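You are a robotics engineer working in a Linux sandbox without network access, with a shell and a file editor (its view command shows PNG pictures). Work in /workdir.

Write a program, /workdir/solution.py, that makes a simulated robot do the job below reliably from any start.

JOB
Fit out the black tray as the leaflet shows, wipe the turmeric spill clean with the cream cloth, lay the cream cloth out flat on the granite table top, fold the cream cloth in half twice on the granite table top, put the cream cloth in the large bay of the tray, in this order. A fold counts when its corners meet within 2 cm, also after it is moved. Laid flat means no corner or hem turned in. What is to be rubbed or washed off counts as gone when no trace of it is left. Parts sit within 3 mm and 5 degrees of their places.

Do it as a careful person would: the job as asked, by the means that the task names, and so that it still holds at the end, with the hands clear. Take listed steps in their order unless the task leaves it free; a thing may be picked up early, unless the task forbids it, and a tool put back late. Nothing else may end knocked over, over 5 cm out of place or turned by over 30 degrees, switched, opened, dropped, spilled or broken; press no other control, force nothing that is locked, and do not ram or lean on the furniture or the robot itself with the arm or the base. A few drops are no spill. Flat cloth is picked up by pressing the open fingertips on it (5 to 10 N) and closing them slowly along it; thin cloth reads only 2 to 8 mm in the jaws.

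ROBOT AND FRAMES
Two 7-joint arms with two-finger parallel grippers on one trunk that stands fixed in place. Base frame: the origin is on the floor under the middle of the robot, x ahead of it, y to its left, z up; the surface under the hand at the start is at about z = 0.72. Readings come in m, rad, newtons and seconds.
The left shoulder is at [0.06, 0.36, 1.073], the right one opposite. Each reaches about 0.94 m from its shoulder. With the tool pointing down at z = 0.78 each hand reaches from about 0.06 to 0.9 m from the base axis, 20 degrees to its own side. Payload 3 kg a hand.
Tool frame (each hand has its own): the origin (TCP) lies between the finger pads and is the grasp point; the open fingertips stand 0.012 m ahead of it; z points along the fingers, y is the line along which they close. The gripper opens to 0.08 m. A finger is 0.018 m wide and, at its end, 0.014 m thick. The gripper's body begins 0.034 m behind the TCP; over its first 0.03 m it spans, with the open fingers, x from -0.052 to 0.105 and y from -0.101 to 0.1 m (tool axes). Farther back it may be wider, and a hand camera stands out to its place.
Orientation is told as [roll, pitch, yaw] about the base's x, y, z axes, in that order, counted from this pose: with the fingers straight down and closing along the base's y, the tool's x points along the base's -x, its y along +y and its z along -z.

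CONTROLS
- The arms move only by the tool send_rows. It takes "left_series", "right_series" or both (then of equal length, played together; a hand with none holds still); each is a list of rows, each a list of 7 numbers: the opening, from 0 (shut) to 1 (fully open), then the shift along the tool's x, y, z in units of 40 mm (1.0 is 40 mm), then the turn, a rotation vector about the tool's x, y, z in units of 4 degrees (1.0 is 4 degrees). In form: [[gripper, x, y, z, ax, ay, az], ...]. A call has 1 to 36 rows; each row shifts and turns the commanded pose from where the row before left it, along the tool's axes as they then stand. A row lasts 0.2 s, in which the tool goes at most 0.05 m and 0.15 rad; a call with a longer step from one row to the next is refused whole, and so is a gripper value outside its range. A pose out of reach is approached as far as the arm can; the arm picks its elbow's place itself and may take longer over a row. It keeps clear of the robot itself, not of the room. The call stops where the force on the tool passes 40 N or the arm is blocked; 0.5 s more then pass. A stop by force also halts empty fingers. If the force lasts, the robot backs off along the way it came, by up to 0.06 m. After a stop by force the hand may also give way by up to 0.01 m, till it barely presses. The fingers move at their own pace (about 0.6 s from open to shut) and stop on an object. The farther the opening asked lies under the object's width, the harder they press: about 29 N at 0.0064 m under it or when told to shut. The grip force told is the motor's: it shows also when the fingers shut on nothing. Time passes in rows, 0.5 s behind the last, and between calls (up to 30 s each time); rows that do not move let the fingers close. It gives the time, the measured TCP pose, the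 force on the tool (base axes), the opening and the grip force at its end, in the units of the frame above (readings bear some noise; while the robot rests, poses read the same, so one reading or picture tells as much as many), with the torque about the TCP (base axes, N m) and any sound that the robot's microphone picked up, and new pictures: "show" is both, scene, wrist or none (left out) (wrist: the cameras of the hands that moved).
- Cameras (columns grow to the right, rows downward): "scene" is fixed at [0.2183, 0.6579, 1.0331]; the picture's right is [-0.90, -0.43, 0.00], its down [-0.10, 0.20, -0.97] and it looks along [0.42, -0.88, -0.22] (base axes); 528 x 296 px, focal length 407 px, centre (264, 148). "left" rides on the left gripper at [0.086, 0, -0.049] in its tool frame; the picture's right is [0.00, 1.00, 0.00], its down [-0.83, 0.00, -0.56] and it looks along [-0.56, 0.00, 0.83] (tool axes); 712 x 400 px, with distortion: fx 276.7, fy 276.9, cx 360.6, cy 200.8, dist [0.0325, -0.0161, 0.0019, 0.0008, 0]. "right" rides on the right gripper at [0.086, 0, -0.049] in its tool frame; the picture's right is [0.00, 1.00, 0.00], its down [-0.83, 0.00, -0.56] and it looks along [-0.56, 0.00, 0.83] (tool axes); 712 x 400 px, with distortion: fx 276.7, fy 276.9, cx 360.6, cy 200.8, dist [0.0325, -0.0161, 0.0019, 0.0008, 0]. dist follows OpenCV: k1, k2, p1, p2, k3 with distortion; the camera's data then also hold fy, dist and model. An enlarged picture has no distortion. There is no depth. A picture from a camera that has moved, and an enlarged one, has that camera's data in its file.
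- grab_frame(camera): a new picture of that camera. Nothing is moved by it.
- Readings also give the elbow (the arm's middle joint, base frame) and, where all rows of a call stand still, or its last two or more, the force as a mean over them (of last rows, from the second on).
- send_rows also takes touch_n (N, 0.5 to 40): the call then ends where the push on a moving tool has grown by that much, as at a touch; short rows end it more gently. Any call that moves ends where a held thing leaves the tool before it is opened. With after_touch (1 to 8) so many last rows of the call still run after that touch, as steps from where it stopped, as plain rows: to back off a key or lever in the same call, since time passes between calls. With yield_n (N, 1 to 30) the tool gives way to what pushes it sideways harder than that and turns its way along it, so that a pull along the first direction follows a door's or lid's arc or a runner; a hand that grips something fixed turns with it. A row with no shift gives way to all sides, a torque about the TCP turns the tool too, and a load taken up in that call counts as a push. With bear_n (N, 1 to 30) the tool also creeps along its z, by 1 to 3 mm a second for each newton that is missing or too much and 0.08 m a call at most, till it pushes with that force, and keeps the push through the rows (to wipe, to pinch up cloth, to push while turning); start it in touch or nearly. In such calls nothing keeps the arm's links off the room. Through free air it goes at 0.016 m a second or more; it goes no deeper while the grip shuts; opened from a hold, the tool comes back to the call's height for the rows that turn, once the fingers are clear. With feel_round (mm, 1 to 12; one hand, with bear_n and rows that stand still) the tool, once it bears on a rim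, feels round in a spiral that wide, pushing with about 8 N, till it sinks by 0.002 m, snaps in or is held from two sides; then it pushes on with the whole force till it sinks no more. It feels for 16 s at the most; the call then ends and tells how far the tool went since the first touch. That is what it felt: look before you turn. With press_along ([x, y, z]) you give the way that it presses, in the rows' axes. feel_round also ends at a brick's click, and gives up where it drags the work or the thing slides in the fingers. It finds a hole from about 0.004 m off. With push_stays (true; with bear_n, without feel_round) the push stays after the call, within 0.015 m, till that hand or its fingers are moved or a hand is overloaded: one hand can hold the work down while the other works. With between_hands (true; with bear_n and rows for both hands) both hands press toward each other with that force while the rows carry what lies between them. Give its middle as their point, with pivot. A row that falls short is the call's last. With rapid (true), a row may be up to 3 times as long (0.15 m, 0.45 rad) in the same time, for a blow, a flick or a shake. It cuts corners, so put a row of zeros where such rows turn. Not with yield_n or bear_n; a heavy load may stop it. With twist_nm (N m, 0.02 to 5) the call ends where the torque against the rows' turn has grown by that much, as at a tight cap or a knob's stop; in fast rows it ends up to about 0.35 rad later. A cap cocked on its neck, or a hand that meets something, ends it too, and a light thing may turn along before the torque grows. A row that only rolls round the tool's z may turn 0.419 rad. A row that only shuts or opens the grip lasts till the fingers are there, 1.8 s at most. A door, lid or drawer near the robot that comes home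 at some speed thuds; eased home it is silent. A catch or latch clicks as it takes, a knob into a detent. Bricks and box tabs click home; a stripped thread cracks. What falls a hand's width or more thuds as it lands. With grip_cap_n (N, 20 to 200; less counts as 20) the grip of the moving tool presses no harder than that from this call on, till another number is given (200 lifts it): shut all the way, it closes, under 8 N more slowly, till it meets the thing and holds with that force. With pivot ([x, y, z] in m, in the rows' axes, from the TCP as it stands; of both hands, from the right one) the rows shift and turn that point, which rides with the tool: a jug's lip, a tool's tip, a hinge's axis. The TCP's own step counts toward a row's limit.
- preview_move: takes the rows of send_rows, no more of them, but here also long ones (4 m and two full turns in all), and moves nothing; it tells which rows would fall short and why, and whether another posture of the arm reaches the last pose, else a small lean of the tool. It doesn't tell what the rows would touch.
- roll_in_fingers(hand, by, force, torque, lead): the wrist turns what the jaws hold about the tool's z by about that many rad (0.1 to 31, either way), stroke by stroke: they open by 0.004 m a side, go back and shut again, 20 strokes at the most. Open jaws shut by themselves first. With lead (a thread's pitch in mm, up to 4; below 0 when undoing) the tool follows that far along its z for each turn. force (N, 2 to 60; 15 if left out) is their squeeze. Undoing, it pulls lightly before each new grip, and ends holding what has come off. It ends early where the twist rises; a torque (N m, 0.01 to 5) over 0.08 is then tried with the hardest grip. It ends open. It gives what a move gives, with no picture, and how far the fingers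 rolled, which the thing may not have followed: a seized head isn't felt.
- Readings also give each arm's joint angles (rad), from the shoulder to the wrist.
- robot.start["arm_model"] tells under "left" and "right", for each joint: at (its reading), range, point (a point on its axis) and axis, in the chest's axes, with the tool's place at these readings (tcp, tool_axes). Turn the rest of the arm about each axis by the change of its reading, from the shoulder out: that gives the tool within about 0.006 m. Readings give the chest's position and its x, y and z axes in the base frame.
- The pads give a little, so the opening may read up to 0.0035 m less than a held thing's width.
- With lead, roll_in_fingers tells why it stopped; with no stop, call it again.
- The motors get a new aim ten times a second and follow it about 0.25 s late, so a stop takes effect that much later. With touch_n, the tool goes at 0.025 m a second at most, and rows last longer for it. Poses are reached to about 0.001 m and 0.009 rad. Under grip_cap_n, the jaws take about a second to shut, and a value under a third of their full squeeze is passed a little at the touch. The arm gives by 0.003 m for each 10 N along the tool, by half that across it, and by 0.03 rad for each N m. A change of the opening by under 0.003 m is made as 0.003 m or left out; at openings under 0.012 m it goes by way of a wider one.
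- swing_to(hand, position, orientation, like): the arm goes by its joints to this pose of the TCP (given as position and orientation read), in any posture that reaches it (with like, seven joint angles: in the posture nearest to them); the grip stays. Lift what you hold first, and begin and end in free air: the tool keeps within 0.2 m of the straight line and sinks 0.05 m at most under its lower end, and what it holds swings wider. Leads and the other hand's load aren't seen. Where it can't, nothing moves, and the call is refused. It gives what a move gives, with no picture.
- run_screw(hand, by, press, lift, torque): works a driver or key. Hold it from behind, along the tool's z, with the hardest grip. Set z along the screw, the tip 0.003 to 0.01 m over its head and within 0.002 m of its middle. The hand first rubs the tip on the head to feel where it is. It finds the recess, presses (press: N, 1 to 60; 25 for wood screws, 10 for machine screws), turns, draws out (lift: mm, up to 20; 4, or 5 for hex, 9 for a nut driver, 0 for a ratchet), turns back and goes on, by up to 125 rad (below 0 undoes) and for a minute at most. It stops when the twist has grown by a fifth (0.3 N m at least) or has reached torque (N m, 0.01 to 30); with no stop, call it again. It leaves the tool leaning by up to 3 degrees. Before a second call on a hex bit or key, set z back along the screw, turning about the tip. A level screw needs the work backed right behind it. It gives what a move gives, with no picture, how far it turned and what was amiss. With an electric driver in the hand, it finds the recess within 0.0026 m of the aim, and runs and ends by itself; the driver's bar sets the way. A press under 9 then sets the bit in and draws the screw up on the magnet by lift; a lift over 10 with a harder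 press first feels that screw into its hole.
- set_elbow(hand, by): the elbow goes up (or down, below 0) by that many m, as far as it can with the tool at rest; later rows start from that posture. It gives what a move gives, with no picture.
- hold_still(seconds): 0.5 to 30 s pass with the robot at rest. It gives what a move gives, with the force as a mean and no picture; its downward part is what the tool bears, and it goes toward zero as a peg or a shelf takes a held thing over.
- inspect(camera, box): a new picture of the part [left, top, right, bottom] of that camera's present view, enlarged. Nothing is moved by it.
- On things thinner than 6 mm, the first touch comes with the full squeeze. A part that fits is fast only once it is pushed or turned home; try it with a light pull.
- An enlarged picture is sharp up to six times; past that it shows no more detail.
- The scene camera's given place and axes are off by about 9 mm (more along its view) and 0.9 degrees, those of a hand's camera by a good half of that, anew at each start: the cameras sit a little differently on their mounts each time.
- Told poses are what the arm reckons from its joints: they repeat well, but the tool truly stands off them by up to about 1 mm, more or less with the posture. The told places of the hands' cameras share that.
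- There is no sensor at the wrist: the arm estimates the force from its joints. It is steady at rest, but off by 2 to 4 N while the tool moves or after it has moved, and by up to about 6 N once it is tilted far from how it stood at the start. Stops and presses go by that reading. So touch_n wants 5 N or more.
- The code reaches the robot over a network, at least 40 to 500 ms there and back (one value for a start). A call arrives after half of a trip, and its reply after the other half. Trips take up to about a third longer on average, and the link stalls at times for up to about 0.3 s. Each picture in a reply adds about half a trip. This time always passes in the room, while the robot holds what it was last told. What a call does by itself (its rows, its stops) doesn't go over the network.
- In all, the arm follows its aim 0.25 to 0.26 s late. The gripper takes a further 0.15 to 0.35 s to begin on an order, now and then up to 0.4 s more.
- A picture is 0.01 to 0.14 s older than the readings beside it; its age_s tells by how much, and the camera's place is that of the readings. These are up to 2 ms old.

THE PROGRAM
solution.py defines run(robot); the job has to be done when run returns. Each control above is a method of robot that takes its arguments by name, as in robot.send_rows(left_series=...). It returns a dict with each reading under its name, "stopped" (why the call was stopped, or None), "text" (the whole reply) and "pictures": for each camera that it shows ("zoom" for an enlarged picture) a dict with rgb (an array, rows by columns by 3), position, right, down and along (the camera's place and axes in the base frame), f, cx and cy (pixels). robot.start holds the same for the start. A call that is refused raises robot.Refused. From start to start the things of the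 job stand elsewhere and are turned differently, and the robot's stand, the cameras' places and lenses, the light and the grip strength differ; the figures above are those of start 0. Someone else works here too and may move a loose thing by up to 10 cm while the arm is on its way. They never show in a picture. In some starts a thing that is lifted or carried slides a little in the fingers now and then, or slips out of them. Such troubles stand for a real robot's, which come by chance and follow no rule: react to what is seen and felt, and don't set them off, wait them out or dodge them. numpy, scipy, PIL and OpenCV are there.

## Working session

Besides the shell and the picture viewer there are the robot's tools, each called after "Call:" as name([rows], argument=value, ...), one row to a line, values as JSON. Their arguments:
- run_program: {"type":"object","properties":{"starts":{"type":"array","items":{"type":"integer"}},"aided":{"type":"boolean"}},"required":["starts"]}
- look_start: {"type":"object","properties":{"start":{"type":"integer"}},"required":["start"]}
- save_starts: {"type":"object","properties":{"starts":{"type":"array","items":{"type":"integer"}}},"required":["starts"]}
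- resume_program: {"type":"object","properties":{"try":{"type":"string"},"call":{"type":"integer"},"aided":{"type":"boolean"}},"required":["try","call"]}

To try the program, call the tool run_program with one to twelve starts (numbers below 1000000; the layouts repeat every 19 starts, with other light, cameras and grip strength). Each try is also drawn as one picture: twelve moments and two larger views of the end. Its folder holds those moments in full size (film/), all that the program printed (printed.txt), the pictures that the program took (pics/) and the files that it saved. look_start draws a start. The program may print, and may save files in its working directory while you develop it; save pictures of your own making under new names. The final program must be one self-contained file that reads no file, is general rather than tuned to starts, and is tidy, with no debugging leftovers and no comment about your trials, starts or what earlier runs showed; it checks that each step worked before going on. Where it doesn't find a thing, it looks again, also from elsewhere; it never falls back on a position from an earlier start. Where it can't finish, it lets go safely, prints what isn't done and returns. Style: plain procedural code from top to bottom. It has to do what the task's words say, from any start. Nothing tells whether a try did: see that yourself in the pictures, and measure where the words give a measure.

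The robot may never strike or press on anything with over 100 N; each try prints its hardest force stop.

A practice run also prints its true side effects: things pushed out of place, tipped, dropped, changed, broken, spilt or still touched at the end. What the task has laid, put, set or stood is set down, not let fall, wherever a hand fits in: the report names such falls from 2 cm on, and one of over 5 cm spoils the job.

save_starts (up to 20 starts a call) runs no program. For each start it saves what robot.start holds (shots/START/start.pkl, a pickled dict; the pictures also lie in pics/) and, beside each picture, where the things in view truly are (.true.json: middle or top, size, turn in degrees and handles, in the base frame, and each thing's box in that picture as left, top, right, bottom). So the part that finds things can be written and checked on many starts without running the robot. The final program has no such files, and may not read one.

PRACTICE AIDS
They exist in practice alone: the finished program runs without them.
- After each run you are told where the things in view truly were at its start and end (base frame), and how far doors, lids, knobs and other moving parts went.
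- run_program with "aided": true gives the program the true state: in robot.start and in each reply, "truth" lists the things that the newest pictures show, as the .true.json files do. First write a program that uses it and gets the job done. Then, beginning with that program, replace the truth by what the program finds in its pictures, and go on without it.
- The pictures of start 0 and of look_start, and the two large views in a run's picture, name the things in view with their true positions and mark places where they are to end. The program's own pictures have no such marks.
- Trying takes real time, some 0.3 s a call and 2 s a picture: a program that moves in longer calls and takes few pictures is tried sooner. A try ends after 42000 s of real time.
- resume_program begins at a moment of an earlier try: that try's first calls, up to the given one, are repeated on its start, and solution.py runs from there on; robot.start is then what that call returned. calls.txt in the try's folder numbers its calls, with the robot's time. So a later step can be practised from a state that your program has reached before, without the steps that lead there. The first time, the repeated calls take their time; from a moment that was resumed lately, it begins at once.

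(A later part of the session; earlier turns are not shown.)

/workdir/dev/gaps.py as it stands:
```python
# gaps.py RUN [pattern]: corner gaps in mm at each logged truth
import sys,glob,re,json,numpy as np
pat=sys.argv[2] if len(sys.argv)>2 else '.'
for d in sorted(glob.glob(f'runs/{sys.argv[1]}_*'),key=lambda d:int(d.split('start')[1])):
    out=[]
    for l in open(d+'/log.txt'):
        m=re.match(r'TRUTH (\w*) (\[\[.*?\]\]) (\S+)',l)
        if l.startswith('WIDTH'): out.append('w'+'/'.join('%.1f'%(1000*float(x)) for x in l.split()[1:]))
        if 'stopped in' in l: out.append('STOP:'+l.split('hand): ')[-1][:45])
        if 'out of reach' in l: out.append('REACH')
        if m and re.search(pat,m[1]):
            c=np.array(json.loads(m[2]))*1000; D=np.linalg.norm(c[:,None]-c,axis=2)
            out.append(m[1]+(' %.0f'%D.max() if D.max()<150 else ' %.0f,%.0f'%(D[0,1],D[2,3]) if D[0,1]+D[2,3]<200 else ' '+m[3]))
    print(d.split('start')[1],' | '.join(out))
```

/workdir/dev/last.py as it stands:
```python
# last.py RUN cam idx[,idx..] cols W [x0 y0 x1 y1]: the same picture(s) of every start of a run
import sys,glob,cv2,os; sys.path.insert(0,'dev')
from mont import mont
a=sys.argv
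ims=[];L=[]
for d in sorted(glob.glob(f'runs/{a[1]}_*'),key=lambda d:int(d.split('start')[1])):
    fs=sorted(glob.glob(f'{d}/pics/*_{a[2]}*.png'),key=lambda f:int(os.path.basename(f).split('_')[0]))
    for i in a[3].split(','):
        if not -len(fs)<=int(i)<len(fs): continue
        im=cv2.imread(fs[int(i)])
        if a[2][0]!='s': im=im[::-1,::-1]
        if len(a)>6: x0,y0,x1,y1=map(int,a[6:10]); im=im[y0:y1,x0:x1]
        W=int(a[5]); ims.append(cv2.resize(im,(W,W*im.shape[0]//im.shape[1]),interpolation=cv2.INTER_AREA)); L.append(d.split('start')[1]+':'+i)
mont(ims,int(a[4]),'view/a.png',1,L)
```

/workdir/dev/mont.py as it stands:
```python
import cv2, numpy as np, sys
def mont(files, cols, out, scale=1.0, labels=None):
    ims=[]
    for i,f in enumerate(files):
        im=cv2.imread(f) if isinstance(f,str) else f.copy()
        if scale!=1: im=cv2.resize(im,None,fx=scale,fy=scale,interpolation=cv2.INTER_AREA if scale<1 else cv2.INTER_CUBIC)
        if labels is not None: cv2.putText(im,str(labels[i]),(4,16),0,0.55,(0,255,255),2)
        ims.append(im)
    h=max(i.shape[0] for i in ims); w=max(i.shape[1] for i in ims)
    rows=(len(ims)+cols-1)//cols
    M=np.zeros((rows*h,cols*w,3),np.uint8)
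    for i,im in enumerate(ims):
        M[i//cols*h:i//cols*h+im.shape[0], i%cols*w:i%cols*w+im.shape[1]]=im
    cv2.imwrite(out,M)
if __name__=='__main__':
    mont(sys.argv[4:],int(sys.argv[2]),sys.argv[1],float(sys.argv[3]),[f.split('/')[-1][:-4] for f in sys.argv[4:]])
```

Call:
run_program(starts=[38,57,76,95,114,133,152,171], aided=true)

```text
start 38: the program ran to its end; ended at 56 s after 25 calls; force stops 0; side effects: none; picture: runs/016_start38/film.png
truly, at the start (base frame, m): yellow rack middle [0.742, -0.272, 0.734], turned -100.0 degrees; white soap tub middle [0.706, -0.069, 0.742], turned -57.0 degrees; green scourer middle [0.601, -0.287, 0.73], turned 88.0 degrees; cream cloth middle [0.582, 0.195, 0.725], its own corners [[0.594, 0.227, 0.725], [0.382, 0.143, 0.724], [0.515, 0.233, 0.722], [0.785, 0.244, 0.721]], 57% lying open; turmeric spill middle [0.59, -0.15, 0.72], turned -90.0 degrees; granite table top top [0.65, -0.15, 0.72], turned -90.0 degrees; large bay of the tray top [0.603, -0.485, 0.724], turned -90.0 degrees; black tray middle [0.645, -0.485, 0.733], turned -90.0 degrees
truly, at the end (base frame, m): yellow rack middle [0.742, -0.272, 0.734], turned -100.0 degrees; white soap tub middle [0.706, -0.069, 0.742], turned -57.0 degrees; green scourer middle [0.601, -0.287, 0.73], turned 88.0 degrees; cream cloth middle [0.556, 0.182, 0.722], its own corners [[0.406, 0.274, 0.721], [0.648, 0.363, 0.721], [0.696, 0.017, 0.721], [0.417, 0.014, 0.721]], 89% lying open; turmeric spill middle [0.59, -0.15, 0.72], turned -90.0 degrees; granite table top top [0.65, -0.15, 0.72], turned -90.0 degrees; large bay of the tray top [0.603, -0.485, 0.724], turned -90.0 degrees; black tray middle [0.645, -0.485,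 0.733], turned -90.0 degrees

start 57: the program ran to its end; ended at 100 s after 44 calls; force stops 0; side effects: none; picture: runs/016_start57/film.png
truly, at the start (base frame, m): yellow rack middle [0.742, -0.272, 0.734], turned -100.0 degrees; white soap tub middle [0.706, -0.069, 0.742], turned -57.0 degrees; green scourer middle [0.601, -0.287, 0.73], turned 88.0 degrees; cream cloth middle [0.582, 0.195, 0.725], its own corners [[0.594, 0.227, 0.725], [0.382, 0.143, 0.724], [0.515, 0.233, 0.722], [0.785, 0.244, 0.721]], 57% lying open; turmeric spill middle [0.59, -0.15, 0.72], turned -90.0 degrees; granite table top top [0.65, -0.15, 0.72], turned -90.0 degrees; large bay of the tray top [0.602, -0.485, 0.724], turned -90.0 degrees; black tray middle [0.645, -0.485, 0.733], turned -90.0 degrees
truly, at the end (base frame, m): yellow rack middle [0.742, -0.272, 0.734], turned -100.0 degrees; white soap tub middle [0.706, -0.069, 0.742], turned -57.0 degrees; green scourer middle [0.601, -0.287, 0.73], turned 88.0 degrees; cream cloth middle [0.604, 0.165, 0.723], its own corners [[0.538, 0.348, 0.73], [0.548, 0.347, 0.721], [0.573, -0.007, 0.721], [0.536, -0.002, 0.721]], 51% lying open; turmeric spill middle [0.59, -0.15, 0.72], turned -90.0 degrees; granite table top top [0.65, -0.15, 0.72], turned -90.0 degrees

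start 76: the program ran to its end; ended at 99 s after 44 calls; force stops 0; side effects: none; picture: runs/016_start76/film.png
truly, at the start (base frame, m): yellow rack middle [0.742, -0.272, 0.734], turned -100.0 degrees; white soap tub middle [0.706, -0.069, 0.742], turned -57.0 degrees; green scourer middle [0.601, -0.287, 0.73], turned 88.0 degrees; cream cloth middle [0.582, 0.195, 0.725], its own corners [[0.594, 0.227, 0.725], [0.382, 0.143, 0.724], [0.515, 0.233, 0.722], [0.785, 0.244, 0.721]], 57% lying open; turmeric spill middle [0.59, -0.15, 0.72], turned -90.0 degrees; granite table top top [0.65, -0.15, 0.72], turned -90.0 degrees; large bay of the tray top [0.603, -0.485, 0.724], turned -90.0 degrees; black tray middle [0.645, -0.485, 0.733], turned -90.0 degrees
truly, at the end (base frame, m): yellow rack middle [0.742, -0.272, 0.734], turned -100.0 degrees; white soap tub middle [0.706, -0.069, 0.742], turned -57.0 degrees; green scourer middle [0.601, -0.287, 0.73], turned 88.0 degrees; cream cloth middle [0.603, 0.165, 0.722], its own corners [[0.536, 0.35, 0.729], [0.545, 0.343, 0.724], [0.542, -0.012, 0.721], [0.536, -0.009, 0.721]], 52% lying open; turmeric spill middle [0.59, -0.15, 0.72], turned -90.0 degrees; granite table top top [0.65, -0.15, 0.72], turned -90.0 degrees

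start 95: the program ran to its end; ended at 95 s after 44 calls; force stops 0; side effects: none; picture: runs/016_start95/film.png
truly, at the start (base frame, m): yellow rack middle [0.742, -0.272, 0.734], turned -100.0 degrees; white soap tub middle [0.706, -0.069, 0.742], turned -57.0 degrees; green scourer middle [0.601, -0.287, 0.73], turned 88.0 degrees; cream cloth middle [0.582, 0.195, 0.725], its own corners [[0.594, 0.227, 0.725], [0.382, 0.143, 0.724], [0.515, 0.233, 0.722], [0.785, 0.244, 0.721]], 57% lying open; turmeric spill middle [0.59, -0.15, 0.72], turned -90.0 degrees; granite table top top [0.65, -0.15, 0.72], turned -90.0 degrees; large bay of the tray top [0.602, -0.485, 0.724], turned -90.0 degrees; black tray middle [0.645, -0.485, 0.733], turned -90.0 degrees
truly, at the end (base frame, m): yellow rack middle [0.742, -0.272, 0.734], turned -100.0 degrees; white soap tub middle [0.706, -0.069, 0.742], turned -57.0 degrees; green scourer middle [0.601, -0.287, 0.73], turned 88.0 degrees; cream cloth middle [0.604, 0.164, 0.723], its own corners [[0.538, 0.348, 0.728], [0.544, 0.338, 0.721], [0.575, -0.009, 0.721], [0.536, -0.007, 0.721]], 50% lying open; turmeric spill middle [0.59, -0.15, 0.72], turned -90.0 degrees; granite table top top [0.65, -0.15, 0.72], turned -90.0 degrees

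start 114: the program ran to its end; ended at 56 s after 25 calls; force stops 0; side effects: none; picture: runs/016_start114/film.png
truly, at the start (base frame, m): yellow rack middle [0.742, -0.272, 0.734], turned -100.0 degrees; white soap tub middle [0.706, -0.069, 0.742], turned -57.0 degrees; green scourer middle [0.601, -0.287, 0.73], turned 88.0 degrees; cream cloth middle [0.582, 0.195, 0.725], its own corners [[0.594, 0.227, 0.725], [0.382, 0.143, 0.724], [0.515, 0.233, 0.722], [0.785, 0.244, 0.721]], 57% lying open; turmeric spill middle [0.59, -0.15, 0.72], turned -90.0 degrees; granite table top top [0.65, -0.15, 0.72], turned -90.0 degrees; large bay of the tray top [0.603, -0.485, 0.724], turned -90.0 degrees; black tray middle [0.645, -0.485, 0.733], turned -90.0 degrees; leaflet middle [0.934, -0.135, 0.853], turned -96.0 degrees
truly, at the end (base frame, m): yellow rack middle [0.742, -0.272, 0.734], turned -100.0 degrees; white soap tub middle [0.706, -0.069, 0.742], turned -57.0 degrees; green scourer middle [0.601, -0.287, 0.73], turned 88.0 degrees; cream cloth middle [0.547, 0.2, 0.722], its own corners [[0.405, 0.29, 0.721], [0.668, 0.304, 0.735], [0.687, 0.036, 0.721], [0.41, 0.031, 0.721]], 89% lying open; turmeric spill middle [0.59, -0.15, 0.72], turned -90.0 degrees; granite table top top [0.65, -0.15, 0.72], turned -90.0 degrees; large bay of the tray top [0.603, -0.485, 0.724], turned -90.0 degrees; black tray middle [0.645, -0.485, 0.733], turned -90.0 degrees

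start 133: the program ran to its end; ended at 58 s after 25 calls; force stops 0; side effects: none; picture: runs/016_start133/film.png
truly, at the start (base frame, m): yellow rack middle [0.742, -0.272, 0.734], turned -100.0 degrees; white soap tub middle [0.706, -0.069, 0.742], turned -57.0 degrees; green scourer middle [0.601, -0.287, 0.73], turned 88.0 degrees; cream cloth middle [0.582, 0.195, 0.725], its own corners [[0.594, 0.227, 0.725], [0.382, 0.143, 0.724], [0.515, 0.233, 0.722], [0.785, 0.244, 0.721]], 57% lying open; turmeric spill middle [0.59, -0.15, 0.72], turned -90.0 degrees; granite table top top [0.65, -0.15, 0.72], turned -90.0 degrees; large bay of the tray top [0.602, -0.485, 0.724], turned -90.0 degrees; black tray middle [0.645, -0.485, 0.733], turned -90.0 degrees; leaflet middle [0.934, -0.135, 0.853], turned -96.0 degrees
truly, at the end (base frame, m): yellow rack middle [0.742, -0.272, 0.734], turned -100.0 degrees; white soap tub middle [0.706, -0.069, 0.742], turned -57.0 degrees; green scourer middle [0.601, -0.287, 0.73], turned 88.0 degrees; cream cloth middle [0.558, 0.178, 0.729], its own corners [[0.519, 0.123, 0.722], [0.568, 0.344, 0.729], [0.548, 0.071, 0.729], [0.537, 0.128, 0.721]], 48% lying open; turmeric spill middle [0.59, -0.15, 0.72], turned -90.0 degrees; granite table top top [0.65, -0.15, 0.72], turned -90.0 degrees; large bay of the tray top [0.602, -0.485, 0.724], turned -90.0 degrees; black tray middle [0.645, -0.485, 0.733], turned -90.0 degrees

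start 152: the program ran to its end; ended at 58 s after 25 calls; force stops 0; side effects: none; picture: runs/016_start152/film.png
truly, at the start (base frame, m): yellow rack middle [0.742, -0.272, 0.734], turned -100.0 degrees; white soap tub middle [0.706, -0.069, 0.742], turned -57.0 degrees; green scourer middle [0.601, -0.287, 0.73], turned 88.0 degrees; cream cloth middle [0.582, 0.195, 0.725], its own corners [[0.594, 0.227, 0.725], [0.382, 0.143, 0.724], [0.515, 0.233, 0.722], [0.785, 0.244, 0.721]], 57% lying open; turmeric spill middle [0.59, -0.15, 0.72], turned -90.0 degrees; granite table top top [0.65, -0.15, 0.72], turned -90.0 degrees; large bay of the tray top [0.603, -0.485, 0.724], turned -90.0 degrees; black tray middle [0.645, -0.485, 0.733], turned -90.0 degrees
truly, at the end (base frame, m): yellow rack middle [0.742, -0.272, 0.734], turned -100.0 degrees; white soap tub middle [0.706, -0.069, 0.742], turned -57.0 degrees; green scourer middle [0.601, -0.287, 0.73], turned 88.0 degrees; cream cloth middle [0.558, 0.183, 0.724], its own corners [[0.464, 0.325, 0.721], [0.692, 0.198, 0.723], [0.647, 0.012, 0.721], [0.39, 0.066, 0.721]], 75% lying open; turmeric spill middle [0.59, -0.15, 0.72], turned -90.0 degrees; granite table top top [0.65, -0.15, 0.72], turned -90.0 degrees; large bay of the tray top [0.603, -0.485, 0.724], turned -90.0 degrees; black tray middle [0.645, -0.485, 0.733], turned -90.0 degrees

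start 171: the program ran to its end; ended at 49 s after 25 calls; force stops 0; side effects: none; picture: runs/016_start171/film.png
truly, at the start (base frame, m): yellow rack middle [0.742, -0.272, 0.734], turned -100.0 degrees; white soap tub middle [0.706, -0.069, 0.742], turned -57.0 degrees; green scourer middle [0.601, -0.287, 0.73], turned 88.0 degrees; cream cloth middle [0.582, 0.195, 0.725], its own corners [[0.594, 0.227, 0.725], [0.382, 0.143, 0.724], [0.515, 0.233, 0.722], [0.785, 0.244, 0.721]], 57% lying open; turmeric spill middle [0.59, -0.15, 0.72], turned -90.0 degrees; granite table top top [0.65, -0.15, 0.72], turned -90.0 degrees; large bay of the tray top [0.602, -0.485, 0.724], turned -90.0 degrees; black tray middle [0.645, -0.485, 0.733], turned -90.0 degrees
truly, at the end (base frame, m): yellow rack middle [0.742, -0.272, 0.734], turned -100.0 degrees; white soap tub middle [0.706, -0.069, 0.742], turned -57.0 degrees; green scourer middle [0.601, -0.287, 0.73], turned 88.0 degrees; cream cloth middle [0.55, 0.159, 0.729], its own corners [[0.453, 0.118, 0.736], [0.54, 0.369, 0.725], [0.654, 0.072, 0.721], [0.488, 0.051, 0.721]], 68% lying open; turmeric spill middle [0.59, -0.15, 0.72], turned -90.0 degrees; granite table top top [0.65, -0.15, 0.72], turned -90.0 degrees; large bay of the tray top [0.602, -0.485, 0.724], turned -90.0 degrees; black tray middle [0.645, -0.485, 0.733], turned -90.0 degrees
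```

```bash
cd /workdir; python3 dev/gaps.py 016 "free|turned|[123]|stowed"; python3 dev/last.py 016 l 2,3,-1 8 220 156 40 556 400; cp view/a.png view/b.png;  python3 dev/last.py 016 r 3,-1 8 220 156 40 556 400
```

```text
38 STOP:the held thing left the tool; the commanded p | w7.2/6.8 | free 0.9 | turned 0.89
57 w5.2/2.0 | free 0.99 | turned 1.0 | w2.8/2.8 | hung1 36,5 | laid1 13,37 | fold1 13,37 | w0.0
76 w1.8/2.3 | free 0.98 | turned 0.98 | w2.5/2.3 | hung1 46,4 | laid1 12,7 | fold1 12,7 | w0.0
95 w2.2/2.6 | free 0.98 | turned 0.97 | w2.6/3.0 | hung1 37,23 | laid1 14,38 | fold1 14,39 | w0.0
114 w2.2/10.0 | free 0.88 | turned 0.89
133 STOP:the held thing left the tool; the commanded p | w11.4/13.8 | free 0.49 | turned 0.48
152 w2.4/2.5 | free 0.9 | turned 0.75
171 STOP:the held thing left the tool; the commanded p | w11.7/11.7 | free 0.64 | turned 0.68
```

View /workdir/view/b.png

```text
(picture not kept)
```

View /workdir/view/a.png

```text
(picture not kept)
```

```bash
cd /workdir; ls; ls src dev runs | head -150; wc -l src/*.py dev/*.py
```

```text
__pycache__
dev
pics
runs
shots
solution.py
src
start0
view
dev:
build.sh
cal.py
cal004.pkl
e1.py
e2.py
e3.py
ed.py
exp.py
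g.sh
gaps.py
geo.py
h.py
last.py
lib0.py
load.py
mont.py
pics.py
resume.py
t.py
t2.py
tab.py
wrap.py
x1.py
x2.py
x3.py
x4.py
x5.py
x6.py
x7.py
x8.py
x9.py
xl.py

runs:
002_start0
003_start0
003_start14
003_start3
003_start8
004_start19
004_start21
004_start25
004_start28
004_start29
004_start32
004_start34
004_start37
005_start0
005_start13
005_start15
005_start5
006_start0
007_start0
008_start0
009_start0
011_start114
011_start133
011_start152
011_start171
011_start190
011_start209
011_start228
011_start247
011_start38
011_start57
011_start76
011_start95
012_start114
012_start133
012_start152
012_start171
012_start190
012_start209
012_start228
012_start247
012_start38
012_start57
012_start76
012_start95
013_start114
013_start133
013_start152
013_start171
013_start190
013_start209
013_start228
013_start247
013_start38
013_start57
013_start76
013_start95
014_start114
014_start133
014_start152
014_start171
014_start190
014_start209
014_start228
014_start247
014_start38
014_start57
014_start76
014_start95
015_start114
015_start133
015_start152
015_start171
015_start190
015_start38
015_start57
015_start76
015_start95
016_start114
016_start133
016_start152
016_start171
016_start38
016_start57
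016_start76
016_start95

src:
10_base.py
20_find.py
30_parts.py
90_run.py
  345 src/10_base.py
  251 src/20_find.py
  345 src/30_parts.py
   14 src/90_run.py
   63 dev/cal.py
   25 dev/e1.py
   12 dev/e2.py
   17 dev/e3.py
   13 dev/ed.py
   15 dev/exp.py
   14 dev/gaps.py
   12 dev/geo.py
   15 dev/h.py
   14 dev/last.py
   54 dev/lib0.py
   21 dev/load.py
   16 dev/mont.py
   14 dev/pics.py
   16 dev/resume.py
   20 dev/t.py
   15 dev/t2.py
   10 dev/tab.py
   37 dev/wrap.py
   18 dev/x1.py
   26 dev/x2.py
   27 dev/x3.py
   24 dev/x4.py
   24 dev/x5.py
   30 dev/x6.py
   19 dev/x7.py
   17 dev/x8.py
   16 dev/x9.py
  126 dev/xl.py
 1685 total
```

```bash
cd /workdir; cat src/10_base.py; cat src/90_run.py
```

```text
"""Fit out the tray, wipe up the spill, then spread, fold and stow the cloth."""

import cv2
import numpy as np
from scipy import ndimage
from scipy.optimize import least_squares
from scipy.spatial.transform import Rotation

HANDS = ("left", "right")
SIDE = {"left": 1.0, "right": -1.0}
OTHER = {"left": "right", "right": "left"}
TABLE = 0.72                # height of the table top
TIP = 0.012                 # fingertips ahead of the TCP
JAW = 0.08                  # full opening
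TRAVEL = TABLE + 0.16       # TCP height that clears everything but the leaflet
UP = np.array([0.0, 0.0, 1.0])

state = {}                  # the robot, its last reading and what has been seen so far


# ---------------------------------------------------------------- geometry

def unit(vector):
    vector = np.asarray(vector, float)
    return vector / max(np.linalg.norm(vector), 1e-9)


def heading(vector):
    return float(np.arctan2(vector[1], vector[0]))


def direction(angle):
    return np.array([np.cos(angle), np.sin(angle)])


def left_of(vector):
    return np.array([-vector[1], vector[0]])


def wrap(angle, period=2 * np.pi):
    return (angle + period / 2) % period - period / 2


def at(xy, z):
    return np.array([xy[0], xy[1], z], float)


def spin(yaw):
    return Rotation.from_euler("z", yaw).as_matrix()


def tool(yaw=0.0, lean=0.0):
    """Tool axes: fingers down, leant toward the camera's side, then turned by yaw."""
    return spin(yaw) @ Rotation.from_euler("y", lean).as_matrix() @ np.diag([-1.0, 1.0, -1.0])


def tool_yaw(axes):
    return heading(axes[:, 1]) - np.pi / 2


def shoulder(hand):
    return np.array([0.06, 0.36 * SIDE[hand], 1.073])


def wrist_twist(hand, position, yaw):
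    """How far the last joint stands from the middle of its range."""
    return wrap(yaw - heading(at(position, 0) - shoulder(hand)) + SIDE[hand] * np.pi / 4)


def reachable(hand, position, axes):
    to_flange = position - 0.207 * axes[:, 2] - shoulder(hand)
    along = to_flange @ axes[:, 2]
    across = np.linalg.norm(to_flange - along * axes[:, 2])
    stretch = np.hypot(along, across - 0.088)
    return 0.2 < stretch < 0.705 and abs(wrist_twist(hand, position, tool_yaw(axes))) < 2.55


def easy_yaw(hand, position, yaw):
    """Of a yaw and its opposite, the one that is easier on the wrist."""
    return min((yaw, yaw + np.pi), key=lambda y: abs(wrist_twist(hand, position, y)))


# ---------------------------------------------------------------- motion

def pose(hand):
    reading = state["reading"]
    turn = Rotation.from_euler("xyz", reading[hand + "_orientation"]).as_matrix()
    return np.array(reading[hand + "_position"], float), turn @ tool()


def opening(hand):
    return state["reading"][hand + "_grip_width"]


def force(hand):
    return np.array(state["reading"][hand + "_contact_force"], float)


def play(tracks, **options):
    """Take each hand through its list of (position, axes[, opening]), one pose a row."""
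    series = {}
    for hand, track in tracks.items():
        position, axes = pose(hand)
        rows = []
        for point in track:
            if len(point) > 2:
                state["grip"][hand] = point[2]
            shift = axes.T @ (point[0] - position) / 0.04
            turn = np.degrees(Rotation.from_matrix(axes.T @ point[1]).as_rotvec()) / 4
            grip = float(np.clip(state["grip"][hand] / JAW, 0, 1))
            rows.append([grip] + shift.tolist() + turn.tolist())
            position, axes = point[:2]
        series[hand + "_series"] = rows
    for first in range(0, len(rows), 36):
        batch = {name: every[first:first + 36] for name, every in series.items()}
        state["reading"] = state["robot"].send_rows(**batch, **options)
        if state["reading"]["stopped"] or "out of reach" in state["reading"]["text"]:
            return False
    return True


def between(hand, start, goal, shares):
    """Poses on the straight way between two poses; the wrist turns within its range."""
    yaws = [tool_yaw(axes) for _, axes in (start, goal)]
    bearings = [heading(position - shoulder(hand)) for position, _ in (start, goal)]
    turn = (wrist_twist(hand, goal[0], yaws[1]) + bearings[1]
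            - wrist_twist(hand, start[0], yaws[0]) - bearings[0])
    tilt = Rotation.from_matrix((spin(turn) @ start[1]).T @ goal[1]).as_rotvec()
    poses = [(start[0] + share * (goal[0] - start[0]),
              spin(share * turn) @ start[1] @ Rotation.from_rotvec(share * tilt).as_matrix())
             for share in shares]
    return poses, abs(turn) + np.linalg.norm(tilt)


def follow(paths, speed=0.2, settle=0, **options):
    """Take the hands together through equally many waypoints (position, axes)."""
    tracks = {hand: [pose(hand)] for hand in paths}
    for goals in zip(*paths.values()):
        count = 1
        for hand, goal in zip(paths, goals):
            start = tracks[hand][-1]
            count = max(count, np.linalg.norm(goal[0] - start[0]) / (0.2 * speed),
                        between(hand, start, goal, [])[1] / 0.14)
        count = int(np.ceil(count))
        for hand, goal in zip(paths, goals):
            shares = np.arange(1, count + 1) / count
            tracks[hand] += between(hand, tracks[hand][-1], goal, shares)[0]
    return play({hand: track[1:] + track[-1:] * settle for hand, track in tracks.items()},
                **options)


def move(hand, position, axes=None, speed=0.2, **options):
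    axes = pose(hand)[1] if axes is None else axes
    return follow({hand: [(np.asarray(position, float), axes)]}, speed, **options)


def rise(hand, height, speed=0.2):
    position = pose(hand)[0]
    if position[2] < height - 0.005:
        move(hand, at(position, height), speed=speed)


def set_jaws(hands, width, rows=3, **options):
    """Change the opening evenly over some rows, with the hands at rest."""
    tracks = {}
    for hand in hands:
        widths = np.linspace(opening(hand), width, rows + 1)[1:].tolist() + [width] * 2
        tracks[hand] = [(*pose(hand), w) for w in widths]
    return play(tracks, **options)


# ---------------------------------------------------------------- cameras

def make_view(picture, mount, grey):
    """A picture with its corrected camera; colours are scaled so that the granite reads 1."""
    axes = np.array([picture["right"], picture["down"], picture["along"]], float).T
    matrix = np.array([[picture["f"], 0, picture["cx"]],
                       [0, picture.get("fy", picture["f"]), picture["cy"]], [0, 0, 1.0]])
    return {"rgb": (picture["rgb"] / grey).astype(np.float32),
            "position": np.array(picture["position"], float) + axes @ mount[:3],
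            "axes": axes @ Rotation.from_rotvec(mount[3:6]).as_matrix(),
            "matrix": matrix, "dist": np.array(picture.get("dist", np.zeros(5)), float)}


def hand_view(hand, picture):
    view = make_view(picture, state["mount"][hand], state["grey"][hand])
    view["clear"] = ~finger_shade(view, hand)
    return view


def look(hand):
    return hand_view(hand, state["robot"].grab_frame(camera=hand)["pictures"][hand])


def project(view, points):
    local = (np.asarray(points) - view["position"]) @ view["axes"]
    depth = np.maximum(local[..., 2], 1e-3)
    x, y = local[..., 0] / depth, local[..., 1] / depth
    square = np.minimum(x * x + y * y, 3.0)
    k1, k2, p1, p2 = view["dist"][:4]
    radial = 1 + k1 * square + k2 * square ** 2
    u, v = np.clip(x, -2, 2), np.clip(y, -2, 2)
    x = x * radial + 2 * p1 * u * v + p2 * (square + 2 * u * u)
    y = y * radial + p1 * (square + 2 * v * v) + 2 * p2 * u * v
    matrix = view["matrix"]
    return np.stack([x * matrix[0, 0] + matrix[0, 2], y * matrix[1, 1] + matrix[1, 2]], -1)


def cast(view, pixels, z):
    """Where the rays through some pixels meet the level z."""
    pixels = np.asarray(pixels, float).reshape(-1, 1, 2)
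    flat = cv2.undistortPoints(pixels, view["matrix"], view["dist"]).reshape(-1, 2)
    rays = np.c_[flat, np.ones(len(flat))] @ view["axes"].T
    reach = (z - view["position"][2]) / np.minimum(rays[:, 2], -1e-3)
    return view["position"] + rays * reach[:, None]


def make_grid(centre, half, step):
    """A map of part of the table: rows run along x, columns along y."""
    half = np.ones(2) * half
    return {"origin": np.asarray(centre[:2], float) - half, "step": step,
            "shape": tuple(np.round(2 * half / step).astype(int) + 1)}


def to_world(grid, cells):
    return grid["origin"] + np.asarray(cells, float) * grid["step"]


def to_cells(grid, points):
    return (np.asarray(points, float)[..., :2] - grid["origin"]) / grid["step"]


def grid_points(grid):
    return to_world(grid, np.moveaxis(np.indices(grid["shape"]), 0, -1))


def sample(view, points):
    """The colours at an array of world points, and which of these points are in sight."""
    pixels = project(view, points).astype(np.float32)
    clear = view.get("clear", np.ones(view["rgb"].shape[:2], bool)).astype(np.float32)
    seen = cv2.remap(clear, pixels, None, cv2.INTER_LINEAR) > 0.99
    return cv2.remap(view["rgb"], pixels, None, cv2.INTER_LINEAR), seen


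def top_view(view, grid, z=TABLE):
    return sample(view, np.dstack([grid_points(grid), np.full(grid["shape"], z)]))


def box_corners(low, high):
    return np.array([[x, y, z] for x in (low[0], high[0]) for y in (low[1], high[1])
                     for z in (low[2], high[2])])


def silhouette(view, points):
    """The pixels covered by the convex body with these corners."""
    mask = np.zeros(view["rgb"].shape[:2], np.uint8)
    pixels = np.clip(project(view, points), -5000, 5000).astype(np.int32)
    cv2.fillConvexPoly(mask, cv2.convexHull(pixels), 1)
    return mask > 0


def finger_shade(view, hand):
    """The pixels that a hand's own fingers cover."""
    position, axes = pose(hand)
    inner = opening(hand) / 2
    finger = np.vstack([box_corners((-0.011, inner - 0.001, -0.012), (0.011, inner + 0.017, 0.013)),
                        box_corners((-0.012, inner, -0.032), (0.012, inner + 0.028, -0.022))])
    return np.logical_or(*[silhouette(view, position + (finger * [1, side, 1]) @ axes.T)
                           for side in (1, -1)])


def blobs(mask, least=1):
    """The connected patches of a mask with at least so many pixels, largest first."""
    labels, _ = ndimage.label(mask, np.ones((3, 3)))
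    sizes = np.bincount(labels.ravel())[1:]
    return [labels == i + 1 for i in np.argsort(-sizes)[:12] if sizes[i] >= least]


def morph(mask, operation, radius):
    disc = cv2.getStructuringElement(cv2.MORPH_ELLIPSE, (2 * radius + 1, 2 * radius + 1))
    return cv2.morphologyEx(mask.astype(np.uint8), operation, disc) > 0


def blur(image, sigma):
    return cv2.GaussianBlur(image.astype(np.float32), (0, 0), sigma)


def match_speckle(views, grid):
    """Pixel pairs that show the same speck of granite in two views."""
    maps = []
    for view in views:
        rgb, seen = top_view(view, grid)
        grey = rgb.mean(2) / np.median(rgb[seen])
        maps.append((blur(grey, 1) - blur(grey, 5), seen))
    half, slack = 18, 24
    reach = half + slack
    pairs = []
    for row in range(reach, grid["shape"][0] - reach, 24):
        for column in range(reach, grid["shape"][1] - reach, 24):
            patch = np.s_[row - half:row + half + 1, column - half:column + half + 1]
            around = np.s_[row - reach:row + reach + 1, column - reach:column + reach + 1]
            if not all(seen[patch].all() for _, seen in maps) or maps[0][0][patch].std() > 0.09:
                continue
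            score = cv2.matchTemplate(maps[1][0][around], maps[0][0][patch], cv2.TM_CCOEFF_NORMED)
            i, j = np.unravel_index(score.argmax(), score.shape)
            if score[i, j] < 0.5 or min(i, j) == 0 or max(i, j) == 2 * slack:
                continue
            fine = [0.5 * (a - c) / (a - 2 * b + c - 1e-9)
                    for a, b, c in (score[i - 1:i + 2, j], score[i, j - 1:j + 2])]
            cells = [(row, column), (row + i - slack + fine[0], column + j - slack + fine[1])]
            pairs.append([project(view, at(to_world(grid, cell), TABLE))
                          for view, cell in zip(views, cells)])
    return np.array(pairs).reshape(-1, 2, 2)


def fit_mount(pictures, centre):
    """The shift and turn of a camera on its mount, and the granite's colour in it."""
    grid = make_grid(centre, 0.3, 0.001)
    views = [make_view(picture, np.zeros(6), 1.0) for picture in pictures]
    matches = {(a, b): match_speckle((views[a], views[b]), grid)
               for b in range(len(views)) for a in range(b)}
    matches = {key: pairs for key, pairs in matches.items() if len(pairs)}
    if sum(len(pairs) for pairs in matches.values()) < 40:
        raise RuntimeError("the hand cameras show too little of the table to be calibrated")
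    # Unknown are the mount, the table's height and the arm's own small error in each view.
    spread = np.array([0.005] * 3 + [0.007] * 3 + [0.001]
                      + ([0.0005] * 3 + [0.0015] * 3) * len(pictures))

    def misfit(guess):
        trial = [make_view({**picture, "rgb": np.zeros(3)}, guess[:6] + error, 1.0)
                 for picture, error in zip(pictures, guess[7:].reshape(-1, 6))]
        z = TABLE + guess[6]
        gaps = [(cast(trial[a], pairs[:, 0], z) - cast(trial[b], pairs[:, 1], z))[:, :2].ravel()
                for (a, b), pairs in matches.items()]
        return np.r_[weights * np.concatenate(gaps) / 0.0007, guess / spread], np.concatenate(gaps)

    guess, weights = np.zeros(len(spread)), 0.05
    for tolerance in (0.004, 0.002, 0.001, 0.0005, 0.0005):
        guess = least_squares(lambda g: misfit(g)[0], guess, x_scale=spread, max_nfev=4).x
        weights = 1 / (1 + (misfit(guess)[1] / tolerance) ** 2)
    guess[:3] -= guess[6] * views[0]["axes"][2]
    rgb, seen = top_view(views[0], make_grid((0.55, 0.0), (0.15, 0.45), 0.003))
    colours = rgb[seen]
    level = colours.sum(1) / np.median(colours.sum(1))
    return guess[:6], np.median(colours[abs(level - 1) < 0.25], axis=0)


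def begin(robot):
    state.clear()
    state.update(robot=robot, reading=robot.start, grip={hand: JAW for hand in HANDS},
                 mount={}, grey={}, tray=None, parts={}, seated=set())


def run(robot):
    begin(robot)
    calibrate()
    fit_out_tray()
    park(*HANDS)
    dump_state()
```

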